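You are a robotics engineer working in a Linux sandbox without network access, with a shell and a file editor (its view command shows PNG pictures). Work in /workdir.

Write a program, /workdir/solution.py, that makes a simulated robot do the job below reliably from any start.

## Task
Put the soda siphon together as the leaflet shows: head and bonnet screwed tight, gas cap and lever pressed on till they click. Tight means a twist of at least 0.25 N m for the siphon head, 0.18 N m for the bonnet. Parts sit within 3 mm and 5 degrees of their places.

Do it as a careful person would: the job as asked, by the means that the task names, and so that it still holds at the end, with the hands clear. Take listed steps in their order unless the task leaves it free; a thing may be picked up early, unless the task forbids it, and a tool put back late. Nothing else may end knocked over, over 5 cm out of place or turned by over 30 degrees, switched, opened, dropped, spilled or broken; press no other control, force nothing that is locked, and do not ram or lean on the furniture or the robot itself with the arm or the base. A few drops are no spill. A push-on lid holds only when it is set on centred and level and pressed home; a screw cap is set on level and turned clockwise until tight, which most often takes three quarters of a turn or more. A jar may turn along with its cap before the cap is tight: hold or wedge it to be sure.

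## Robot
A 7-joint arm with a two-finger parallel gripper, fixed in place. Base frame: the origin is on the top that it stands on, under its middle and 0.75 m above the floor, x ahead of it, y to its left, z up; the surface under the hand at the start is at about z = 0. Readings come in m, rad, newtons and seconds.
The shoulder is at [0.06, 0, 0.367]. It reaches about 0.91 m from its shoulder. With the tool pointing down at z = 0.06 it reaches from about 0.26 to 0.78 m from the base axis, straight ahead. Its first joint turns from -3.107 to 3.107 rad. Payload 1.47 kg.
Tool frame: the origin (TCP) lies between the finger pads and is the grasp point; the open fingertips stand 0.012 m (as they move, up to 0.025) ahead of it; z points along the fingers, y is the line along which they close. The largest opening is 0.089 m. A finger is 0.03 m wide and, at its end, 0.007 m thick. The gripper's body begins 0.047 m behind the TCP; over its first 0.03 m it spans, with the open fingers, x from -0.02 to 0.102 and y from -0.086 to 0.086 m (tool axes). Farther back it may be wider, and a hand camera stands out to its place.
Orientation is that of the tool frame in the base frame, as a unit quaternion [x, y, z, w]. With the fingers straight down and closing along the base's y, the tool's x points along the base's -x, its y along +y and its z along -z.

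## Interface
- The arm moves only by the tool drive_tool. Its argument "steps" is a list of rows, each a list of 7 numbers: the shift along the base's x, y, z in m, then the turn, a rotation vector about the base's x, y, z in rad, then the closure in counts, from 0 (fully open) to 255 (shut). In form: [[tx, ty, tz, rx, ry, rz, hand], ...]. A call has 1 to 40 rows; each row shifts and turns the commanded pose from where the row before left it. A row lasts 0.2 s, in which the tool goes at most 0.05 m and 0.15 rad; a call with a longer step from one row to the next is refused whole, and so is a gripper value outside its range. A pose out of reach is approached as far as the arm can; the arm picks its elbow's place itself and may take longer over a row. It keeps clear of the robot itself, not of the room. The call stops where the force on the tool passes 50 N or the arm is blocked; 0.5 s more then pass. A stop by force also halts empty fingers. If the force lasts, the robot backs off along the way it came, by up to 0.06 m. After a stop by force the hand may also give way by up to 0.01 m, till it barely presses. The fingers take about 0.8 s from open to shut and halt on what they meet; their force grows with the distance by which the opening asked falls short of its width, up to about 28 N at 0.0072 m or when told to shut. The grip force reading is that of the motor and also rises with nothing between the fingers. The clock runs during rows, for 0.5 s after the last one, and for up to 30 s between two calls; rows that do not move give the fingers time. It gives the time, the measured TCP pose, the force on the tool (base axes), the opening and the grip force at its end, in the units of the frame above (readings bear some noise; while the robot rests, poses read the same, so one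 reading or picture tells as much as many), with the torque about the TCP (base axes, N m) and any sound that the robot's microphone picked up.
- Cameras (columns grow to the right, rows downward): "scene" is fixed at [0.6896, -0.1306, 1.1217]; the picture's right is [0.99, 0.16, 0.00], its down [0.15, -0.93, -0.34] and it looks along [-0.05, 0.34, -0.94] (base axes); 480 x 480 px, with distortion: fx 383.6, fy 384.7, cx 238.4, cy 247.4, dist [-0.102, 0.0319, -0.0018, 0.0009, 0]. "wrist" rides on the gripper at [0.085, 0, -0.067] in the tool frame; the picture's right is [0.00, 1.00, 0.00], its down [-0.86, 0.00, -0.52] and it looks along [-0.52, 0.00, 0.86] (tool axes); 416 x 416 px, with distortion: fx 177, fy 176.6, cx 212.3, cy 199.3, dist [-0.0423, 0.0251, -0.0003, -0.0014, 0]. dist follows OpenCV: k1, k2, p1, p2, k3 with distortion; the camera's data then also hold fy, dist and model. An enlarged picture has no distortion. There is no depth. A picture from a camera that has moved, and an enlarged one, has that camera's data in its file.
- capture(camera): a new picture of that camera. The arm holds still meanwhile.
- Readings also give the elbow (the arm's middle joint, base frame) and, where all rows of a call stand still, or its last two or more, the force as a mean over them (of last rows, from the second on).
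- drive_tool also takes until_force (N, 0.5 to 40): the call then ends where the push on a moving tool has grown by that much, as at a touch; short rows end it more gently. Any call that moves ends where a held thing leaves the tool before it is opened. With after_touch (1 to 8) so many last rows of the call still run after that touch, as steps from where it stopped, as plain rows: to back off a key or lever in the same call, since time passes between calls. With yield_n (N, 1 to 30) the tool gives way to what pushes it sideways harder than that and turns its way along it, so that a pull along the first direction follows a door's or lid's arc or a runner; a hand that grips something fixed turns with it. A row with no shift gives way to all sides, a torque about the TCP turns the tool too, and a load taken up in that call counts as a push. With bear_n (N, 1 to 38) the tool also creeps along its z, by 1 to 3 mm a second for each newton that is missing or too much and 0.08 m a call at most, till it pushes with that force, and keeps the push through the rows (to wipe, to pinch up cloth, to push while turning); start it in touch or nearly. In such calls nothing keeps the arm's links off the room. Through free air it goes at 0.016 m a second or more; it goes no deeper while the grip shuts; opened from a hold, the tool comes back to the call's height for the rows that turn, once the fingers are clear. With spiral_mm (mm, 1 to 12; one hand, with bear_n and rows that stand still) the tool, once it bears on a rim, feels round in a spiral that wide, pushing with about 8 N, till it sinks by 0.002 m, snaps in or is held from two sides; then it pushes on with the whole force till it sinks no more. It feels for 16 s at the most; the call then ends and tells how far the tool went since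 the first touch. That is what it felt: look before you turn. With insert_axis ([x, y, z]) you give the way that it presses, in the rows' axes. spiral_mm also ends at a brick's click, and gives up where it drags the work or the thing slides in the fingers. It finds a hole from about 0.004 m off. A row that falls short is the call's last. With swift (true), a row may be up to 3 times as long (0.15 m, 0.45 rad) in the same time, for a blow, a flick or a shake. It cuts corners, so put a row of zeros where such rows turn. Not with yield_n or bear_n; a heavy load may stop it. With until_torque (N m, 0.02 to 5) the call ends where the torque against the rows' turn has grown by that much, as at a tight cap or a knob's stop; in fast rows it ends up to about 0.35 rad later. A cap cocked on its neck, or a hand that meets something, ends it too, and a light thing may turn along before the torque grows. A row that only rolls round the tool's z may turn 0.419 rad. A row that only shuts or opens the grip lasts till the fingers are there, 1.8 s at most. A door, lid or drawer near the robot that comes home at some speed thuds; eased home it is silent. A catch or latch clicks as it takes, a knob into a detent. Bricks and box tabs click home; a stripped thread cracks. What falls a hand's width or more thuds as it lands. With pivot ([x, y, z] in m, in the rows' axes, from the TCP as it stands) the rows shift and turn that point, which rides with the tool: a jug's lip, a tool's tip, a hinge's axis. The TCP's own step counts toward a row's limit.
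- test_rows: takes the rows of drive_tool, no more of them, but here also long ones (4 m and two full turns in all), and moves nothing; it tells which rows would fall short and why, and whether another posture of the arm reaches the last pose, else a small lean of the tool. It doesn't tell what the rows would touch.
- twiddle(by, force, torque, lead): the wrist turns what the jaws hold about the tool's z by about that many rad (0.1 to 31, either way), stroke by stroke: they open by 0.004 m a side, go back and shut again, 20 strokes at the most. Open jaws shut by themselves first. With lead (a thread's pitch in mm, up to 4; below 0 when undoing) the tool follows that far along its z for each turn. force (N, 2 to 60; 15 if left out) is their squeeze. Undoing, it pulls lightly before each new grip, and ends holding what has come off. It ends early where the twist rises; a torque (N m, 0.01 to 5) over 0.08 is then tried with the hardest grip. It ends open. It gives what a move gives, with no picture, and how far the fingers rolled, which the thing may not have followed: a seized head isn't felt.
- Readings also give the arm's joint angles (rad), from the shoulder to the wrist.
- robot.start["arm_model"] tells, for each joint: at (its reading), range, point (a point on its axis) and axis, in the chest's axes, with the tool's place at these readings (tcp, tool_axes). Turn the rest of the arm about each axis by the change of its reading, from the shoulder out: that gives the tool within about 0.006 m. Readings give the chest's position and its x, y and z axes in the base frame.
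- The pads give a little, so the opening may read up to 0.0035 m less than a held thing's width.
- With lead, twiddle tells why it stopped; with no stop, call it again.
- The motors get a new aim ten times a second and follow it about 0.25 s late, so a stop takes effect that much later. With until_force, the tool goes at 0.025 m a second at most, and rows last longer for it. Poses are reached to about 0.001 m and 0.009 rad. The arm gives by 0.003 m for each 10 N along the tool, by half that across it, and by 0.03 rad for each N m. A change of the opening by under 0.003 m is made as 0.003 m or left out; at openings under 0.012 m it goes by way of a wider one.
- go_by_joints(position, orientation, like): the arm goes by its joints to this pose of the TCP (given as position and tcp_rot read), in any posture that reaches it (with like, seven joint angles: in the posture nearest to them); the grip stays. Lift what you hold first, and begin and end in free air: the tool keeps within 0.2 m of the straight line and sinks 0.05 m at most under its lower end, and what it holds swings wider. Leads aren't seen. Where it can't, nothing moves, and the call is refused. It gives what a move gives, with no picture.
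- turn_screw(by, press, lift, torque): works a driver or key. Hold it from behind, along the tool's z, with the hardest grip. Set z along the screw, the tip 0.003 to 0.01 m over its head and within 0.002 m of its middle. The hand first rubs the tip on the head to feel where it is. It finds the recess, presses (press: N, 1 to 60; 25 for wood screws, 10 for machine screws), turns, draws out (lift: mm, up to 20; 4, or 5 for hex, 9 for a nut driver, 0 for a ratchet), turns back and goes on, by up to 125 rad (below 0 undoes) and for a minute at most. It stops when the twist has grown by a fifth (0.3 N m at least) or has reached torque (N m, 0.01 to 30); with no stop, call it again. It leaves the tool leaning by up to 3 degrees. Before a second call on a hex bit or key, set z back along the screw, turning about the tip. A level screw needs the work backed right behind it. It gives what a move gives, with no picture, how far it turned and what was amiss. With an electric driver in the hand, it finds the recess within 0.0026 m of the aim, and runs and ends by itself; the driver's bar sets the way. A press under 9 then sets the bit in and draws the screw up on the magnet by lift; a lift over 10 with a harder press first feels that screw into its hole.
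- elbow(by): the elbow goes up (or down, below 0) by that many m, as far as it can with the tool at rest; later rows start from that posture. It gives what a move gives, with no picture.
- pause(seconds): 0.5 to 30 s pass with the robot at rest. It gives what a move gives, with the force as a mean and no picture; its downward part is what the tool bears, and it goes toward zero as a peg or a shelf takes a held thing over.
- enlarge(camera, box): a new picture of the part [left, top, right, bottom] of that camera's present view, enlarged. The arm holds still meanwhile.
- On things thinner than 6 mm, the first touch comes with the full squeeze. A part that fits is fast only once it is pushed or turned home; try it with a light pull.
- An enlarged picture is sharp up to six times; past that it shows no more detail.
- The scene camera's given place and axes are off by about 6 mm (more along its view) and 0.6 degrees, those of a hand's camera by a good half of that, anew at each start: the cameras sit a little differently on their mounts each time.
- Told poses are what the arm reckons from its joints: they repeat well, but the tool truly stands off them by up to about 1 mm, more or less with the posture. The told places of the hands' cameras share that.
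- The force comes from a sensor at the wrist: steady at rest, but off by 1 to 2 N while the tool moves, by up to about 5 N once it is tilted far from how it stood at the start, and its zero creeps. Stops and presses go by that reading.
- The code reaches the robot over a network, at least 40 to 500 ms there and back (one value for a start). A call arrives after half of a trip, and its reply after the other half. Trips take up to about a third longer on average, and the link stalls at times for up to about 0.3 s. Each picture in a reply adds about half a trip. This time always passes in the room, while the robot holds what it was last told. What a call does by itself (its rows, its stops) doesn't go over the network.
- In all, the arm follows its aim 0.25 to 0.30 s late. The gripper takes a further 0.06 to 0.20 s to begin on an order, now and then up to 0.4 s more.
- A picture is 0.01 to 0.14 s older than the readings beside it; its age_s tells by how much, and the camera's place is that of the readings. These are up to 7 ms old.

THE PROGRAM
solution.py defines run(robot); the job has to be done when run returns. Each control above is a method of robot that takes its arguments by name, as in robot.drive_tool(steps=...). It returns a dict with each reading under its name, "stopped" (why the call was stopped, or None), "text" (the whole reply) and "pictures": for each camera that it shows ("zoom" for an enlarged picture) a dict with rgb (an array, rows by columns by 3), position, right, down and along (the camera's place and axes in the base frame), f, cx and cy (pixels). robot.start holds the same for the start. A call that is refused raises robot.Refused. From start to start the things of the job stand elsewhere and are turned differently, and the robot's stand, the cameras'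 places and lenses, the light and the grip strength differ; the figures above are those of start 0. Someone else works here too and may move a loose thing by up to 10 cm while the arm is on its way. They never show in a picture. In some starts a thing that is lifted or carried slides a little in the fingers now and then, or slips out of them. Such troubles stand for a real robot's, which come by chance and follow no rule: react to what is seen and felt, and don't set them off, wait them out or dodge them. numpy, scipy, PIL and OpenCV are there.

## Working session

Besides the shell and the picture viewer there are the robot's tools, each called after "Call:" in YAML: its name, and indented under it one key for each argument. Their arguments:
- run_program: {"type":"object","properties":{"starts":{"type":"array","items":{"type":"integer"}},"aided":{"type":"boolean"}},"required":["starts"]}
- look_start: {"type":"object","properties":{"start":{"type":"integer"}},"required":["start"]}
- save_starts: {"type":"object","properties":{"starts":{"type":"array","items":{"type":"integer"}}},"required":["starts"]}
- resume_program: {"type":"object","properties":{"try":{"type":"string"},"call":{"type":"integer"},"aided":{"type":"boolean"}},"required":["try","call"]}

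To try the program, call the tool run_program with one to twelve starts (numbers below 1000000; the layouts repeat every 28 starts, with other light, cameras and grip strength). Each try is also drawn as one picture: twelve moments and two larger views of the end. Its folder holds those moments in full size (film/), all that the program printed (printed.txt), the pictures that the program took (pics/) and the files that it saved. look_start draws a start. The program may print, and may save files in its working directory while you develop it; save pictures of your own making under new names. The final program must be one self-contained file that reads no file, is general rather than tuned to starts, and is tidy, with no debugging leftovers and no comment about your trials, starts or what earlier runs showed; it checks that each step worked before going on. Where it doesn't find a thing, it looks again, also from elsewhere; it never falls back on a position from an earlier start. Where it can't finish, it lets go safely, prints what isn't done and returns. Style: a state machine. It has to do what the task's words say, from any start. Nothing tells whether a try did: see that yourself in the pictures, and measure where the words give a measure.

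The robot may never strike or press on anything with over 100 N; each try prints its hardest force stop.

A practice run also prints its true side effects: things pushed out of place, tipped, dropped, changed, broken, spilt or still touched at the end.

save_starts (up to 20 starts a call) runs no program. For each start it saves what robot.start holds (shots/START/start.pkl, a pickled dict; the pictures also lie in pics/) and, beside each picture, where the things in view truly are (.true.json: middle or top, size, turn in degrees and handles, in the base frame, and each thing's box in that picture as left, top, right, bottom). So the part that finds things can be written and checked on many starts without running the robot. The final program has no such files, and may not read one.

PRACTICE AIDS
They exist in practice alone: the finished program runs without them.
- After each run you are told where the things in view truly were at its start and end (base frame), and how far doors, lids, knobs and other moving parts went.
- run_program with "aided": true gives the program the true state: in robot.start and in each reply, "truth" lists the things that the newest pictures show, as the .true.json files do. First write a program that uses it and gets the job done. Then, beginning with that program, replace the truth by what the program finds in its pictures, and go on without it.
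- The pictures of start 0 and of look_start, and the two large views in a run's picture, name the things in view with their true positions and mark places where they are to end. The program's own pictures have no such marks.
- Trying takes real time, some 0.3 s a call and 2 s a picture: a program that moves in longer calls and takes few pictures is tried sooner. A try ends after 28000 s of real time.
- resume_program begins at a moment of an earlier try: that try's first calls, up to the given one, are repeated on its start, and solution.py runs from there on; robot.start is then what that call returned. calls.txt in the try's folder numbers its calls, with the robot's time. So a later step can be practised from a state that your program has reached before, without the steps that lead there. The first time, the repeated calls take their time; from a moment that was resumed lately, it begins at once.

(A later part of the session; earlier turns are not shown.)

```bash
cd /workdir && cat src/b_sight.py
```

```text
# ----------------------------------------------------------------------------- sight

def ramp(value, low, high):
    return np.clip((value - low) / (high - low), 0, 1)


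def tint_of(rgb):
    """Log red/green and blue/green ratios, which shadows hardly change."""
    logs = np.log(rgb + 6)
    return logs[..., [0, 2]] - logs[..., [1]]


class Eye:
    """What is learnt about the hand camera: the table's tint in it and its mounting error."""

    def __init__(self):
        self.table_tint = None
        self.mount_error = np.zeros(6)

    def learn_tint(self, views):
        tints = np.concatenate([tint_of(view.rgb[::4, ::4]).reshape(-1, 2) for view in views])
        wooden = (tints[:, 1] < -0.18) & (tints[:, 0] < -tints[:, 1])
        self.table_tint = np.median(tints[wooden] if wooden.any() else tints, axis=0)


class View:
    """One undistorted picture of the hand camera."""

    def __init__(self, picture, eye):
        self.rgb = cv2.GaussianBlur(picture["rgb"].astype(np.float32), (0, 0), 0.8)
        axes = np.array([picture["right"], picture["down"], picture["along"]]).T
        self.told = frame(Rotation.from_matrix(axes).as_matrix(), picture["position"])
        self.focal, self.centre = picture["f"], np.array([picture["cx"], picture["cy"]])
        self.width, self.eye, self.classes = self.rgb.shape[1], eye, None

    @property
    def pose(self):
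        return self.told @ shift(self.eye.mount_error[:3]) @ turn(self.eye.mount_error[3:])

    def pixels(self, local):
        return local[..., :2] / np.maximum(local[..., 2:], MM) * self.focal + self.centre

    def project(self, points):
        return self.pixels(placed(inverse(self.pose), points))

    def shows(self, pixels, border=0):
        return ((pixels >= border) & (pixels <= self.width - 1 - border)).all(axis=-1)

    def colour(self, names):
        """How well each pixel matches any of the named colours, from 0 to 1."""
        if self.classes is None:
            tint = tint_of(self.rgb) - self.eye.table_tint
            warm, rosy = tint @ (0.49, -0.87), tint @ (0.87, 0.49)
            red, blue = ramp(rosy, 0.26, 0.40), ramp(warm, -0.45, -0.60)
            brown = ramp(rosy, 0.03, 0.08) * (1 - red)
            brass = ramp(rosy, -0.04, -0.12) * ramp(warm, 0.08, 0.25)
            grey = ramp(warm, -0.05, -0.17) * (1 - blue) * ramp(rosy, 0.10, 0.05)
            table = ramp(np.abs(rosy), 0.08, 0.05) * ramp(warm, -0.12, -0.06)
            shade = self.rgb.mean(axis=2)
            self.classes = dict(red=red, blue=blue, brown=brown, brass=brass, grey=grey,
                                table=table, black=ramp(shade / np.median(shade), 0.55, 0.35))
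        return np.minimum(sum(self.classes[name] for name in names), 1).astype(np.float32)


def sample(image, pixels):
    pixels = pixels.astype(np.float32)
    return cv2.remap(image, pixels[..., 0], pixels[..., 1], cv2.INTER_LINEAR,
                     borderMode=cv2.BORDER_REPLICATE)


def mosaic(views, colours, points):
    """A colour's strength at a grid of points in each view; NaN where a view misses them."""
    layers = []
    for view in views:
        pixels = view.project(points)
        layers.append(np.where(view.shows(pixels), sample(view.colour(colours), pixels), np.nan))
    return np.array(layers)


def mean_seen(layers):
    return np.nansum(layers, axis=0) / np.maximum(np.isfinite(layers).sum(axis=0), 1)


def ground_grid(centre, reach, step, height):
    offsets = np.arange(-reach, reach + step / 2, step)
    xs, ys = np.meshgrid(centre[0] + offsets, centre[1] + offsets, indexing="ij")
    return np.dstack([xs, ys, np.full_like(xs, height)])


def ring_mean(image, inner, outer):
    """Mean over a ring round every cell; the radii are in cells."""
    offsets = np.arange(-int(outer) - 1, int(outer) + 2)
    radii = np.hypot(*np.meshgrid(offsets, offsets))
    kernel = ((radii >= inner) & (radii <= outer)).astype(float)
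    return cv2.filter2D(image, -1, kernel / kernel.sum())


def peaks(score, points, least, apart):
    """Points at the score's local maxima, the best first."""
    cells = np.argwhere((score == maximum_filter(score, apart)) & (score > least))
    return [points[i, j] for i, j in sorted(cells, key=lambda cell: -score[tuple(cell)])]


def filled(polygons, size):
    mask = np.zeros((size, size), np.uint8)
    for polygon in polygons:
        corners = cv2.convexHull(np.round(polygon.reshape(-1, 2) * 16).astype(np.int32))
        cv2.fillConvexPoly(mask, corners, 1, shift=4)
    return mask


def template(mask):
    """Filter that responds to a patch of this shape with nothing round it."""
    band = cv2.dilate(mask, np.ones((7, 7), np.uint8)) - mask
    return mask / mask.sum() - 0.8 * band / band.sum()


def distinct(options, count):
    """The best of (score, pose) options that are turned well apart from each other."""
    chosen = []
    for score, pose in sorted(options, key=first, reverse=True):
        if all(np.linalg.norm(turn_between(pose, other)) > 0.6 for _, other in chosen):
            chosen.append((score, pose))
    return chosen[:count]


def outline(thing, pose, view):
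    """Visible edge points of a thing, in its own frame, with their normals in the picture."""
    to_camera = inverse(view.pose) @ pose
    polygons = [view.pixels(placed(to_camera, piece.reshape(-1, 3))) for piece in thing.pieces]
    loops = []
    for piece, polygon in zip(thing.pieces, polygons):
        hull = cv2.convexHull(polygon.astype(np.float32), returnPoints=False).ravel()
        loops.append((piece.reshape(-1, 3)[hull], polygons))
    for height, radius, side in thing.rings:
        if side * (inverse(to_camera)[2, 3] - height * MM) > 0:
            nearer = [polygon for piece, polygon in zip(thing.pieces, polygons)
                      if (side * (piece[..., 2] - height * MM)).min() > -MM / 10]
            loops.append((drum(height, height + 1, radius)[0], nearer))
    points, normals = [], []
    for loop, covering in loops:
        loop = np.vstack([loop, loop[:1]])
        pixels = view.pixels(placed(to_camera, loop))
        sides = np.diff(pixels, axis=0)
        lengths = np.linalg.norm(sides, axis=1) + 1e-9
        ends = np.cumsum(lengths)
        marks = np.arange(0.5, ends[-1], np.clip(ends[-1] / 40, 2, 6))
        side = np.searchsorted(ends, marks)
        back = ((ends[side] - marks) / lengths[side])[:, None]
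        normal = sides[side, ::-1] * (1, -1) / lengths[side, None]
        beside = pixels[side + 1] - sides[side] * back + 2.5 * normal
        keep = view.shows(beside, 4)
        columns, rows = np.round(beside[keep]).astype(int).T
        keep[keep] = filled(covering, view.width)[rows, columns] == 0
        points.append((loop[side + 1] * (1 - back) + loop[side] * back)[keep])
        normals.append(normal[keep])
    return np.concatenate(points), np.concatenate(normals)


def nearest_edges(view, pixels, normals, reach):
    """Offset along each normal to the clearest edge within reach, and that edge's contrast."""
    steps = np.arange(-np.ceil(reach) - 1.5, np.ceil(reach) + 1.6, 0.5)
    profile = sample(view.rgb, pixels[:, None] + normals[:, None] * steps[:, None])
    ahead, behind = profile[:, 4:], profile[:, :-4]
    shade = ahead.sum(axis=2, keepdims=True) + behind.sum(axis=2, keepdims=True) + 150
    change = (ahead - behind) * 6 / shade
    tone = (ahead + behind + 50) * 3 / shade
    brightening = change.mean(axis=2, keepdims=True)
    contrast = np.sqrt(((change - tone * brightening) ** 2).sum(axis=2)
                       + 0.2 * brightening[..., 0] ** 2)
    steps = steps[2:-2]
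    best = (contrast * np.exp(-0.5 * (steps / reach) ** 2))[:, 1:-1].argmax(axis=1) + 1
    before, peak, after = (contrast[np.arange(len(best)), best + i] for i in (-1, 0, 1))
    nudge = (after - before) / np.maximum(2 * (2 * peak - before - after), 1e-6)
    return steps[best] + 0.5 * np.clip(nudge, -1, 1), peak


def fit(thing, guess, views, doubt, reach=2 * MM, axes=np.eye(3), above=-1.0):
    """Moves the thing's outline onto the edges in the views.

    `doubt` is the guess's uncertainty in three shifts and three turns along `axes`; edges
    lower than `above` are taken as hidden. Returns the pose and the share of the outline
    that lies on edges.
    """
    centre, prior = placed(guess, thing.middle), 1 / np.square(doubt)
    change, pose, support = np.zeros(6), guess, 0.0
    for search in reach * np.array([1, 1, 0.7, 0.5, 0.3, 0.1, 0.1]):
        rows, misses, weights, matched = [], [], [], []
        for view in views:
            points, normals = outline(thing, pose, view)
            points = placed(pose, points)
            points, normals = points[points[:, 2] > above], normals[points[:, 2] > above]
            if len(points) < 8:
                continue
            local = placed(inverse(view.pose), points)
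            pixel_size = local[:, 2].mean() / view.focal
            noise = np.hypot(0.3 * MM, 0.6 * pixel_size)
            offsets, contrast = nearest_edges(view, view.pixels(local), normals,
                                              max(search, 2.5 * noise) / pixel_size)
            miss = offsets * pixel_size
            pull = np.c_[normals, -(normals * local[:, :2]).sum(axis=1) / local[:, 2]]
            pull = pull @ view.pose[:3, :3].T
            rows.append(np.c_[pull @ axes, np.cross(points - centre, pull) @ axes])
            misses.append(miss)
            trust = ramp(contrast, 0.015, 0.06) / (1 + (miss / max(search / 2, noise)) ** 2)
            weights.append(trust * 25 / len(points) / noise ** 2)
            matched.append(np.mean((np.abs(miss) < 1.5 * noise) * ramp(contrast, 0.015, 0.04)))
        if not rows:
            return guess, 0.0
        rows, misses, weights = map(np.concatenate, (rows, misses, weights))
        change += np.linalg.solve(rows.T @ (rows * weights[:, None]) + np.diag(prior),
                                  rows.T @ (weights * misses) - prior * change)
        pose = shift(axes @ change[:3]) @ about(centre, turn(axes @ change[3:])) @ guess
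        support = np.mean(matched)
    return pose, support


def guesses(thing, down, views, spot, radius):
    """Poses resting on one side near `spot`, by how well its colour fills their silhouettes."""
    cell = min(thing.size / 12, 3 * MM)
    shifts = ground_grid((0, 0), radius, cell, 0)
    yaws = [0] if thing.round and abs(down[2]) == 1 else np.arange(24) * np.pi / 12
    poses = [thing.resting(down, yaw, spot) for yaw in yaws]
    half = int(1.5 * (thing.size + radius) / cell) + 6
    scores = np.zeros((len(poses), *shifts.shape[:2]))
    for view in views:
        camera = inverse(view.pose)
        scale = placed(camera, spot)[2] / view.focal / cell
        origin = view.project(spot) * scale - half
        colour = cv2.GaussianBlur(view.colour(thing.colours), (0, 0), 0.5 / scale)
        window = cv2.warpAffine(colour, np.c_[np.eye(2) * scale, -origin], (2 * half, 2 * half))
        moves = (view.project(spot + shifts) - view.project(spot)) * scale
        for score, pose in zip(scores, poses):
            polygons = [view.pixels(placed(camera @ pose, piece)).reshape(-1, 2) * scale - origin
                        for piece in thing.pieces]
            corner = np.floor(np.concatenate(polygons).min(axis=0)) - 4
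            size = int((np.concatenate(polygons) - corner).max()) + 5
            inside = filled([polygon - corner for polygon in polygons], size)
            match = cv2.filter2D(window, -1, template(inside), anchor=(0, 0),
                                 borderType=cv2.BORDER_CONSTANT)
            score += sample(match, corner + moves) / len(views)
    found = [(score.max(), shift(shifts.reshape(-1, 3)[score.argmax()]) @ pose)
             for score, pose in zip(scores, poses)]
    return distinct(found, 2)


def recognise(thing, views, spot, radius):
    """A score from 0 to 1 and the pose of the thing near `spot`, on a surface of that height."""
    views = [view for view in views if view.shows(view.project(spot), 12)]
    sightings = [(0.0, None)]
    for down in thing.rests if views else ():
        for likeness, guess in guesses(thing, down, views, spot, radius):
            if likeness > 0.15:
                tilt = 0.01 if abs(down[2]) == 1 else 0.06
                pose, support = fit(thing, guess, views, (5 * MM, 5 * MM, MM, tilt, tilt, 0.2),
                                    reach=np.clip(thing.size / 8, 2 * MM, 6 * MM))
                usual = 1.0 if down[2] == -1 or thing is HEAD else 0.85
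                sightings.append((usual * np.sqrt(likeness) * support, pose))
    return max(sightings, key=first)


def calibrate(eye, views, spot):
    """Finds the bottle's bore in each view and, from how they agree, the camera's mounting.

    Returns the middle of the bore, or None if the views do not agree on one.
    """
    sightings = []
    for view in views:
        likeness, guess = guesses(BORE, -UP, [view], spot, 0.025)[0]
        if likeness > 0.4:
            pose, _ = fit(BORE, guess, [view], (3 * MM, 3 * MM, 1e-5, 1e-5, 1e-5, 1e-5), MM)
            sightings.append((view, view.project(pose[:3, 3])))
    if len(sightings) < 0.7 * len(views):
        return None

    def misses(unknowns):
        eye.mount_error = unknowns[:6] * np.repeat([2.5 * MM, 0.005], 3)
        bore = spot + unknowns[6:] * (0.02, 0.02, 0.5 * MM)
        off = [(view.project(bore) - pixel) * np.linalg.norm(view.told[:3, 3] - bore) / view.focal
               for view, pixel in sightings]
        return np.r_[np.ravel(off) / (0.2 * MM), unknowns]

    solution = least_squares(misses, np.zeros(9), loss="soft_l1", f_scale=2).x
    agreed = np.median(np.abs(misses(solution)[:-9])) < 3
    return spot + solution[6:] * (0.02, 0.02, 0) if agreed else None
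```

```bash
cd /workdir && cat src/c_table.py
```

```text
# ----------------------------------------------------------------------------- the table

BORE_HEIGHT = 0.170
POST_HEIGHT = 0.168
UNKNOWN_HEIGHT = 0.28       # the leaflet and whatever else hides the table count as this tall


def bottle_spots(views):
    """Places where a grey column stands on a brown plate with bare table round it."""
    ground = ground_grid((0.5, 0), 0.55, 5 * MM, 0.015)
    plate = mean_seen(mosaic(views, BOTTLE.colours, ground))
    table = mean_seen(mosaic(views, ("table",), ground))
    column = np.mean([mean_seen(mosaic(views, ("grey",), ground + UP * height))
                      for height in (0.09, 0.12, 0.15)], axis=0)
    score = ring_mean(plate, 9, 14) * ring_mean(table, 22, 27) * ring_mean(column, 0, 4)
    return [np.array([*spot[:2], BORE_HEIGHT]) for spot in peaks(score, ground, 0.1, 15)[:3]]


def find_base(thing, telltale, views, grid, allowed):
    """Pose of a thing by its flat base; a piece on that base tells which way round it is."""
    colour = mean_seen(mosaic(views, thing.colours, grid + UP * thing.pieces[0][1, 0, 2]))
    cell, options = grid[1, 0, 0] - grid[0, 0, 0], []
    half = int(0.11 / cell)
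    for yaw in np.radians(np.arange(0, 360, 5)):
        base = placed(turn(UP * yaw), thing.pieces[0])[..., [1, 0]] / cell + half
        score = cv2.filter2D(colour, -1, template(filled([base], 2 * half + 1))) * allowed
        options.append((score.max(), shift(grid.reshape(-1, 3)[score.argmax()]) @ turn(UP * yaw)))
    options = distinct(options, 4)
    doubt = (5 * MM, 5 * MM, 1e-5, 1e-5, 1e-5, 0.1)
    poses = [fit(thing, guess, views, doubt, 5 * MM)[0] for score, guess in options
             if score >= 0.9 * options[0][0]]
    return max(poses, key=lambda pose: fit(telltale, pose, views, np.full(6, MM))[1])


class Relief:
    """Heights of obstacles on a millimetre grid, each widened by a margin."""
    CORNER, CELLS = np.array([-0.4, -1.0]), (1600, 2000)

    def __init__(self, prisms, margin):
        self.heights = np.zeros(self.CELLS, np.uint16)
        for polygon, top in sorted(prisms, key=lambda prism: prism[1]):
            corners = [np.round((polygon - self.CORNER)[:, ::-1] / MM).astype(np.int32)]
            cv2.fillPoly(self.heights, corners, round(top / MM))
            cv2.polylines(self.heights, corners, True, round(top / MM), max(1, int(2 * margin / MM)))

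    def at(self, points):
        cells = np.round((points[..., :2] - self.CORNER) / MM).astype(int)
        cells = np.clip(cells, 0, np.subtract(self.CELLS, 1))
        return self.heights[cells[..., 0], cells[..., 1]] * MM

    def clearance(self, points):
        return (points[..., 2] - self.at(points)).min(axis=-1)


def prisms_of(pieces, pose):
    corners = [placed(pose, piece.reshape(-1, 3)).astype(np.float32) for piece in pieces]
    return [(cv2.convexHull(points[:, :2].copy())[:, 0], points[:, 2].max()) for points in corners]


class Table:
    """Where everything stands, as made out from pictures taken all round above the bottle."""
    CELL = 2 * MM

    def __init__(self, views, bore):
        self.bore, self.parts = bore, {}
        self.grid = ground_grid(bore, 0.56, self.CELL, 0)
        coarse = self.grid[::2, ::2]
        away = np.linalg.norm((coarse - bore)[..., :2], axis=2)
        self.fixtures = {STAND: np.eye(4),
                         BOTTLE: find_base(BOTTLE, HOLDER, views, coarse, away < 3 * MM),
                         BOARD: find_base(BOARD, POST, views, coarse, away > 0.11)}
        self.ground = Relief([prisms_of(thing.pieces, self.fixtures[thing])[0]
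                              for thing in (BOTTLE, BOARD)], 0)
        self.map_room(views)

    def map_room(self, views):
        """Marks the bare table, and walls in the large things that hide it."""
        def ever(*colours):
            return np.nan_to_num(mosaic(views, colours, self.grid)).max(axis=0) > 0.5

        def tidied(mask, operation, radius):
            disc = cv2.getStructuringElement(cv2.MORPH_ELLIPSE, (int(2 * radius / self.CELL),) * 2)
            return cv2.morphologyEx(mask.astype(np.uint8), operation, disc)

        bare = tidied(ever("table"), cv2.MORPH_OPEN, 0.008)
        _, labels, stats, _ = cv2.connectedComponentsWithStats(bare)
        self.bare = labels == 1 + stats[1:, cv2.CC_STAT_AREA].argmax()
        self.top = filled([np.argwhere(self.bare)[:, ::-1]], len(self.grid)) > 0
        floor = tidied(ever("brown", "red", "table") & ~self.top, cv2.MORPH_OPEN, 0.02) > 0
        hidden = ~self.bare & ~floor & (self.ground.at(self.grid) == 0)
        large = tidied(tidied(hidden, cv2.MORPH_OPEN, 0.033), cv2.MORPH_DILATE, 0.015) & hidden
        contours = cv2.findContours(large, cv2.RETR_EXTERNAL, cv2.CHAIN_APPROX_SIMPLE)[0]
        self.unknown = [(self.grid[contour[:, 0, 1], contour[:, 0, 0], :2], UNKNOWN_HEIGHT)
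                        for contour in contours]

    def prisms(self, without=None):
        things = {**self.fixtures, **self.parts}
        return self.unknown + [prism for thing, pose in things.items() if thing is not without
                               for prism in prisms_of(thing.pieces, pose)]

    def below(self, point):
        """The spot under `point` on the table, the plate or the board."""
        return np.array([*point[:2], self.ground.at(point)])

    def vacant(self):
        """Cells in which nothing known stands, not even a screw of the plate."""
        screws = [drum(0, 30, 4, x=x, y=y) for x, y in product((-63, 63), repeat=2)]
        taken = Relief(self.prisms() + prisms_of(screws, self.fixtures[BOTTLE]), 0)
        inland = cv2.distanceTransform(self.top.astype(np.uint8), cv2.DIST_L2, 5) * self.CELL > 0.02
        return (inland & (Relief(self.unknown, 0.015).at(self.grid) == 0)
                & (taken.at(self.grid) <= self.ground.at(self.grid)))

    def search(self, parts, views):
        """Enters those of the parts that the views show, the surest sightings first."""
        vacant, sightings = self.vacant(), []
        for part in parts:
            radius = part.girth * MM / self.CELL
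            heights = self.ground.at(self.grid) + min(part.middle[2], 0.015)
            colour = mean_seen(mosaic(views, part.colours, self.grid + UP * heights[..., None]))
            blob = ring_mean(colour, 0, radius) - 0.7 * ring_mean(colour, radius + 4, radius + 9)
            for spot in peaks(blob * vacant, self.grid, 0.08, 13)[:6]:
                score, pose = recognise(part, views, self.below(spot), part.size / 3 + 6 * MM)
                sightings.append((score, part, pose))
        for score, part, pose in sorted(sightings, key=first, reverse=True):
            if score > 0.3 and part not in self.parts:
                middle = placed(pose, part.middle)
                if Relief(self.prisms(), 2 * MM).at(middle) < self.ground.at(middle) + 0.016:
                    self.parts[part] = pose

    def free_spots(self, shoulder, count=3):
        """Roomy spots of bare table within easy reach."""
        free = self.bare & (Relief(self.prisms(), 0).at(self.grid) == 0)
        room = cv2.distanceTransform(free.astype(np.uint8), cv2.DIST_L2, 5) * self.CELL
        reach = np.linalg.norm((self.grid - shoulder)[..., :2], axis=2)
        away = np.linalg.norm((self.grid - self.bore)[..., :2], axis=2)
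        score = np.minimum(room, 0.13) - 0.1 * away - np.maximum(np.abs(reach - 0.47) - 0.08, 0)
        return peaks(score, self.grid, 0, 41)[:count]
```

```bash
cd /workdir && cat src/d_arm.py src/e_plan.py
```

```text
# ----------------------------------------------------------------------------- the arm

WIDEST = 0.0888
HEADROOM = 0.025        # kept under the hand and its load on the way


def fingertip(opening):
    """How far the fingertips stand ahead of the tool's origin."""
    return np.interp(opening, (0, 0.02, 0.03, 0.05, 0.07, WIDEST),
                     (0.0246, 0.0256, 0.0252, 0.0232, 0.0189, 0.0126))


@lru_cache(maxsize=None)
class Hand:
    """The room that the hand takes, in the tool frame, between two openings in millimetres."""

    def __init__(self, narrow, wide):
        short, long = np.sort(fingertip(np.array([narrow, wide]) * MM)) / MM
        near, far = narrow / 2, wide / 2
        fingers = [box(xs, side * np.array(ys), zs) for side in (1, -1) for xs, ys, zs in (
            ((-16, 16), (near, far + 7.5), (short - 39, long)),
            ((-8.5, 8.5), (near, far + 13), (short - 39, long - 8)),
            ((-14, 14), (near, far + 16), (short - 52, long - 39)))]
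        span = min(far + 51, 87)
        links = [box((-14, 14), side * np.array([min(near, 12), outer]), zs) for side in (1, -1)
                 for outer, zs in ((far + 28, (short - 62, long - 50)), (span, (short - 85, long - 62)))]
        body = [*links, box((-25, 25), (-52, 52), (-80, -47)), box((-32, 32), (-52, 52), (-120, -80)),
                box((-38, 38), (-52, 52), (-190, -120)), box((-56, -32), (-30, 30), (-120, -82)),
                box((32, 85), (-14, 14), (-125, -92)), box((75, 110), (-22, 22), (-100, -66))]
        self.boxes = np.array(fingers + body).reshape(-1, 8, 3)
        self.fingers = np.concatenate([skin(piece, 3 * MM) for piece in fingers])
        self.body = np.concatenate([skin(piece, 0.012) for piece in body])
        self.whole = np.concatenate([self.fingers[::4], self.body])
        self.tips = np.concatenate([piece[1] for piece in fingers])
        self.knobs = np.concatenate([piece[1] for piece in body])

    def contains(self, points):
        low, high = self.boxes.min(axis=1) - MM, self.boxes.max(axis=1) + MM
        return ((points[:, None] > low) & (points[:, None] < high)).all(axis=2).any()


class Space:
    """Tells whether the hand and the arm stay clear of a set of obstacles."""

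    def __init__(self, prisms):
        self.tight, self.roomy, self.body, self.way = (
            Relief(prisms, margin * MM) for margin in (1.5, 5, 8, 15))

    def admits(self, tool, hand):
        return (self.tight.clearance(placed(tool, hand.fingers)) > 1.2 * MM
                and self.body.clearance(placed(tool, hand.body)) > 6 * MM)

    def headroom(self, tool, points):
        return self.way.clearance(placed(tool, points))

    def hover(self, tool, points):
        """The lowest pose straight above `tool` from which it is safe to travel."""
        return raised(tool, max(0, HEADROOM + 2 * MM - self.headroom(tool, points)))


class Chain:
    """The arm's kinematics."""
    NIMBLE = np.array([1, 1, 0.15, 1, 1, 1, 1])     # sparing the third joint keeps the elbow up
    UNDERSIDE = np.array([level(around) * np.cos(down) - UP * np.sin(down)
                          for around, down in product(np.arange(12) * np.pi / 6, (0, 0.6, 1.2))])

    def __init__(self, start):
        model, chest = start["arm_model"], np.array(start["chest position"])
        self.rest, self.limits = np.array(model["at"]), np.array(model["range"]) + (0.08, -0.08)
        self.points = np.array(model["point"]) + chest
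        self.axes = np.array(model["axis"]) / np.linalg.norm(model["axis"], axis=1)[:, None]
        self.tool = frame(Rotation.from_matrix(np.transpose(model["tool_axes"])).as_matrix(),
                          model["tcp"] + chest)
        self.shoulder = self.points[1]

    def forward(self, joints):
        """The tool's pose, and a point on each joint's axis and its direction."""
        rotations = Rotation.from_rotvec(self.axes * (joints - self.rest)[:, None]).as_matrix()
        link, points, axes = np.eye(4), np.empty((7, 3)), np.empty((7, 3))
        for i, (rotation, point) in enumerate(zip(rotations, self.points)):
            points[i], axes[i] = placed(link, point), link[:3, :3] @ self.axes[i]
            link = link @ frame(rotation, point - rotation @ point)
        return link @ self.tool, points, axes

    def solve(self, tool, joints=None):
        """Joint angles that reach the pose, or None."""
        if joints is None:
            azimuth = heading(placed(tool, -0.25 * UP) - self.shoulder)
            twist = wrapped(azimuth + np.pi / 2 - heading(-tool[:3, 1]))
            joints = np.array([azimuth, 0.2, 0, 1.6, 0, 1.0, twist])
        for _ in range(40):
            joints = np.clip(joints, *self.limits.T)
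            pose, points, axes = self.forward(joints)
            miss = np.r_[tool[:3, 3] - pose[:3, 3], 0.3 * turn_between(pose, tool)]
            if np.linalg.norm(miss) < 0.2 * MM:
                return joints
            slope = np.r_[np.cross(axes, pose[:3, 3] - points).T, 0.3 * axes.T] * self.NIMBLE
            step = self.NIMBLE * (slope.T @ np.linalg.solve(slope @ slope.T + 1e-4 * np.eye(6), miss))
            joints = joints + step * min(1, 0.4 / np.abs(step).max())
        return None

    def clear(self, joints, space):
        """Whether the wrist and the forearm keep off the obstacles."""
        tool, points, axes = self.forward(joints)
        balls = [(placed(tool, -0.235 * UP), 0.045), (points[4], 0.068),
                 *((points[4] - axes[4] * back, 0.045) for back in np.arange(0.06, 0.3, 0.05))]
        skins = np.concatenate([centre + radius * self.UNDERSIDE for centre, radius in balls])
        return space.way.clearance(skins) > 0.015

    def reaches(self, tool, space):
        joints = self.solve(tool)
        return joints is not None and self.clear(joints, space)

    def strain(self, tools):
        """Roughly how far the arm has to stretch for each pose; 1 is its full length."""
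        wrists = tools[..., :3, 3] - 0.247 * tools[..., :3, 2] - self.shoulder
        along = (wrists * tools[..., :3, 2]).sum(axis=-1)
        across = np.sqrt(np.maximum((wrists ** 2).sum(axis=-1) - along ** 2, 0))
        return np.hypot(along, across - 0.076) / 0.645


class Arm:
    """Moves the robot and takes its pictures."""

    def __init__(self, robot):
        self.robot, self.state = robot, robot.start
        self.chain, self.eye = Chain(robot.start), Eye()
        self.lens = robot.start["pictures"]["wrist"]
        axes = np.array([self.lens["right"], self.lens["down"], self.lens["along"]]).T
        self.mount = inverse(self.pose) @ frame(axes, self.lens["position"])
        self.asked, self.sounds = WIDEST, ""

    @property
    def pose(self):
        return frame(Rotation.from_quat(self.state["tcp_rot"]).as_matrix(), self.state["position"])

    @property
    def joints(self):
        return np.array(self.state["joint angles"])

    @property
    def force(self):
        return np.array(self.state["contact_force"])

    @property
    def opening(self):
        return self.state["opening"]

    def bulk(self, load=()):
        """Points on the hand as it is now, and on its load, in the tool frame."""
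        opening = round(self.opening / MM)
        return np.concatenate([Hand(opening, opening).whole, np.reshape(load, (-1, 3))])

    def note(self, reply):
        self.state = reply
        self.sounds += str(reply.get("heard", ""))
        return reply["stopped"]

    def drive(self, rows, **options):
        """Runs rows of shifts and turns; tells why they were stopped, if they were."""
        closure = float(np.clip(255 * (1 - self.asked / WIDEST), 0, 255))
        steps = [[*map(float, row), closure] for row in rows]
        for start in range(0, len(steps), 40):
            if self.note(self.robot.drive_tool(steps=steps[start:start + 40], **options)):
                break
        return self.state["stopped"]

    def glide(self, goal, pace=0.04, **options):
        way = np.r_[goal[:3, 3] - self.pose[:3, 3], turn_between(self.pose, goal)]
        count = int(max(np.linalg.norm(way[:3]) / pace, np.linalg.norm(way[3:]) / 0.14)) + 1
        return self.drive([way / count] * count, **options)

    def go(self, goal, pace=0.04, **options):
        """A straight move that must not meet anything."""
        if self.glide(goal, pace, **options):
            raise Setback(f"a move was cut short ({self.state['stopped']})")

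    def lift(self, height, pace=0.04):
        self.go(raised(self.pose, height), pace)

    def roll(self, angle, pace, **options):
        """Turns clockwise, seen from above."""
        count = int(abs(angle) / pace) + 1
        return self.drive([(0, 0, 0, 0, 0, -angle / count)] * count, **options)

    def settle(self, goal, point=np.zeros(3)):
        """Corrects until a point of the tool frame is where the goal pose puts it."""
        for _ in range(5):
            miss = placed(goal, point) - placed(self.pose, point)
            if np.hypot(*miss[:2]) < 0.35 * MM and abs(miss[2]) < 0.8 * MM:
                return
            self.drive([(*np.clip(0.7 * miss, -0.01, 0.01), 0, 0, 0)])

    def jaws(self, opening):
        if opening != self.asked:
            self.asked = opening
            self.drive([np.zeros(6)])

    def travel(self, goal, space, load=()):
        """Goes up, across by the joints and down, no higher than the obstacles demand."""
        bulk = self.bulk(load)

        def passable(start, end):
            line = np.linspace(start, end, int(np.abs(end - start).max() / 0.07) + 2)
            return all(space.headroom(self.chain.forward(joints)[0], bulk) > HEADROOM - 5 * MM
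                       and self.chain.clear(joints, space) for joints in line)

        def levels(pose, seed):
            poses = [raised(space.hover(pose, bulk), lift) for lift in np.arange(0, 0.4, 0.04)]
            solved = [(pose, self.chain.solve(pose, seed)) for pose in poses]
            return [(pose, joints) for pose, joints in solved if joints is not None]

        routes = product(levels(self.pose, self.joints), levels(goal, None))
        for (start, before), (end, after) in sorted(routes, key=lambda r: r[0][0][2, 3] + r[1][0][2, 3]):
            if passable(before, after):
                if start[2, 3] > self.pose[2, 3] + 3 * MM:
                    self.go(start)
                quaternion = Rotation.from_matrix(end[:3, :3]).as_quat()
                if self.note(self.robot.go_by_joints(position=end[:3, 3].tolist(), like=after.tolist(),
                                                     orientation=quaternion.tolist())):
                    raise Setback(f"a move was cut short ({self.state['stopped']})")
                if end[2, 3] > goal[2, 3] + 3 * MM:
                    self.go(goal)
                return
        raise Setback("there is no clear way for the arm")

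    def picture(self, region):
        reply = self.robot.enlarge(camera="wrist", box=[int(edge) for edge in region])
        return View(reply["pictures"]["zoom"], self.eye)

    def close_up(self, point, radius):
        """An enlarged picture of the surroundings of a point."""
        lens, width = self.lens, self.lens["rgb"].shape[1]
        local = placed(inverse(self.pose @ self.mount), point)
        matrix = np.array([[lens["f"], 0, lens["cx"]], [0, lens["fy"], lens["cy"]], [0, 0, 1]])
        pixel = cv2.projectPoints(local[None], np.zeros(3), np.zeros(3), matrix,
                                  np.array(lens["dist"]))[0].ravel()
        half = int(np.clip(lens["f"] * radius / local[2], width / 12, width / 2))
        pixel = np.clip(pixel, half, width - half).astype(int)
        return self.picture([*(pixel - half), *(pixel + half)])


# ----------------------------------------------------------------------------- planning grips

GAP = 0.011     # by which the fingers are opened wider than a part, before and after a grip


@dataclass
class Move:
    """A grip (the tool's pose in the part's frame) and the pose to which it takes the part."""
    grip: np.ndarray
    width: float
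    goal: np.ndarray
    final: bool


def pad_places(hold, pitch, girth):
    """Places (x, z) for the middle of the fingertips' end on a hold, each with a cost.

    The steps take in the places where a corner just clears the table under a lying part and
    under a standing one. The cost grows as less of the hold lies well inside the pads.
    """
    sin, cos = np.sin(pitch), np.cos(pitch)
    heights = np.arange(hold.low + 0.5, hold.high)
    for x, z in product((1.8 + 16 * abs(cos) - girth) % 3 + np.arange(-21, 16, 3),
                        (1.8 + 16 * sin - hold.low) % 3 + np.arange(hold.low - 18, hold.high + 16, 3)):
        aside, along = np.meshgrid(np.array([-2, 0, 2]) - x, heights - z)
        across, depth = aside * cos - along * sin, aside * sin + along * cos
        on_pad = (np.abs(across) < 15.3) & (depth > 0.7) & (depth < 30)
        if on_pad.all() if hold.facings else (on_pad.sum(axis=0) >= (2, 4, 2)).all():
            yield x, z, (ramp(on_pad.sum() / 3, 14, 0) + 0.02 * abs(across[on_pad].mean())
                         + 0.04 * abs(depth[on_pad].mean() - 8) ** 0.5)


@lru_cache(maxsize=None)
class Grips:
    """The ways to hold a part; the straight grips from above come first and cost least."""

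    def __init__(self, part):
        def rolls(degrees):
            return np.array([turn(UP * np.radians(angle)) for angle in degrees])

        def tool(hold, x, z, pitch):
            return (shift(np.array([x, 0, z]) * MM) @ turn(Y * (np.pi + pitch))
                    @ shift(-UP * fingertip(2 * hold.radius * MM)))

        main = part.holds[0]
        straight = rolls(range(0, 360, 10 if part.round else 180)) @ tool(main, 0, part.grip, 0)
        entries = [(straight, main, 0, -1)]
        for hold, pitch in product(part.holds, np.radians(range(0, 166, 15))):
            bases = shift(X * hold.x * MM) @ rolls(hold.facings or range(0, 360, 15))
            for (x, z, cost), flip in product(pad_places(hold, pitch, part.girth), rolls((0, 180))):
                entries.append((bases @ tool(hold, x, z, pitch) @ flip, hold, pitch + 1e-3, cost))
        self.poses = np.concatenate([entry[0] for entry in entries])
        self.widths, self.pitches, self.costs = np.concatenate(
            [[(2 * hold.radius * MM, pitch, cost)] * len(poses) for poses, hold, pitch, cost in entries]).T


def gripping(width):
    return Hand(round(width / MM), round((width + GAP) / MM))


class Planner:
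    """Finds how to take one part to its place, by way of a free spot of the table if need be."""
    STEEPEST = np.radians(92)
    PATIENCE = 300

    def __init__(self, part, table, chain):
        self.part, self.chain, self.grips = part, chain, Grips(part)
        self.space = Space(table.prisms(without=part))
        self.spots = table.free_spots(chain.shoulder)

    def resting_places(self, rests):
        return [self.part.resting(down, yaw, spot) for spot in self.spots for down in rests
                for yaw in np.arange(12) * np.pi / 6]

    def rough_costs(self, pose, chosen):
        """Cost of some of the grips on the part in this pose; infinite if plainly impossible."""
        tools, costs = pose @ self.grips.poses[chosen], np.full(len(chosen), np.inf)
        tilts, strains = np.arccos(np.clip(-tools[:, 2, 2], -1, 1)), self.chain.strain(tools)
        for width in np.unique(self.grips.widths[chosen]):
            some = np.flatnonzero((self.grips.widths[chosen] == width) & (tilts < self.STEEPEST)
                                  & (strains < 0.99) & (strains > 0.25))
            hand, rotations = gripping(width), tools[some, :3, :3].transpose(0, 2, 1)
            tips, knobs = (points @ rotations + tools[some, None, :3, 3]
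                           for points in (hand.tips, hand.knobs))
            clear = (self.space.tight.clearance(tips) > 1.2 * MM) & (self.space.body.clearance(knobs) > 6 * MM)
            cost = (0.4 * tilts[some] ** 2 + 0.5 * (self.space.roomy.clearance(tips) < MM)
                    + 1.5 * ramp(strains[some], 0.92, 1))
            costs[some] = np.where(clear, cost, np.inf)
        return costs

    def room_for(self, pose, grip, width):
        """Whether the hand can come down on the part in this pose, shut, and leave again."""
        tool, points = pose @ grip, placed(inverse(grip), self.part.surface)
        opened = round((width + GAP) / MM)
        return (self.space.admits(tool, gripping(width))
                and not Hand(round(width / MM) + 4, opened).contains(points)
                and not any(Hand(opened, opened).contains(points - tool[2, :3] * lift)
                            for lift in (0.005, 0.01, 0.02, 0.035)))

    def in_reach(self, pose, grip, width):
        tool = pose @ grip
        bulk = np.concatenate([gripping(width).whole, placed(inverse(grip), self.part.corners)])
        hover = raised(self.space.hover(tool, bulk), 0.03)
        return self.chain.reaches(tool, self.space) and self.chain.reaches(hover, self.space)

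    def moves(self, pose, goals, final, steepest=np.pi):
        """Feasible moves from the pose to one of the goals, the cheapest first."""
        chosen = np.flatnonzero(self.grips.pitches <= steepest)
        costs = self.grips.costs[chosen] + self.rough_costs(pose, chosen)
        chosen, costs = chosen[np.isfinite(costs)], costs[np.isfinite(costs)]
        totals = np.array([costs + self.rough_costs(goal, chosen) for goal in goals])
        takes, reached, patience = {}, {}, self.PATIENCE

        def workable(place, where, index):
            grip, width = self.grips.poses[index], self.grips.widths[index]
            key = where, np.round(grip[:3, :3], 2).tobytes()
            if reached.get(key) is False or not self.room_for(place, grip, width):
                return False
            reached[key] = self.in_reach(place, grip, width)
            return reached[key]

        for option in np.argsort(totals, axis=None)[:np.isfinite(totals).sum()]:
            where, index = option // len(chosen), chosen[option % len(chosen)]
            if index not in takes:
                takes[index] = workable(pose, -1, index)
            if takes[index]:
                if workable(goals[where], where, index):
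                    yield Move(self.grips.poses[index], self.grips.widths[index], goals[where], final)
                patience -= 1
                if patience < -5000:
                    return

    def plan(self, pose, goals, steepest, detours=2):
        """The first move on the shortest way from the pose to one of the goals, or None."""
        for move in self.moves(pose, goals, True, steepest):
            return move
        upright = [down for down in self.part.rests if down[2] == -1]
        for detour, rests in enumerate([upright, self.part.rests][:detours]):
            tried = []
            for move in self.moves(pose, self.resting_places(rests), False) if rests else ():
                if not any(move.goal is other for other in tried):
                    tried.append(move.goal)
                    if self.plan(move.goal, goals, steepest, detour):
                        return move
                    if len(tried) == 20:
                        break
        return None
```

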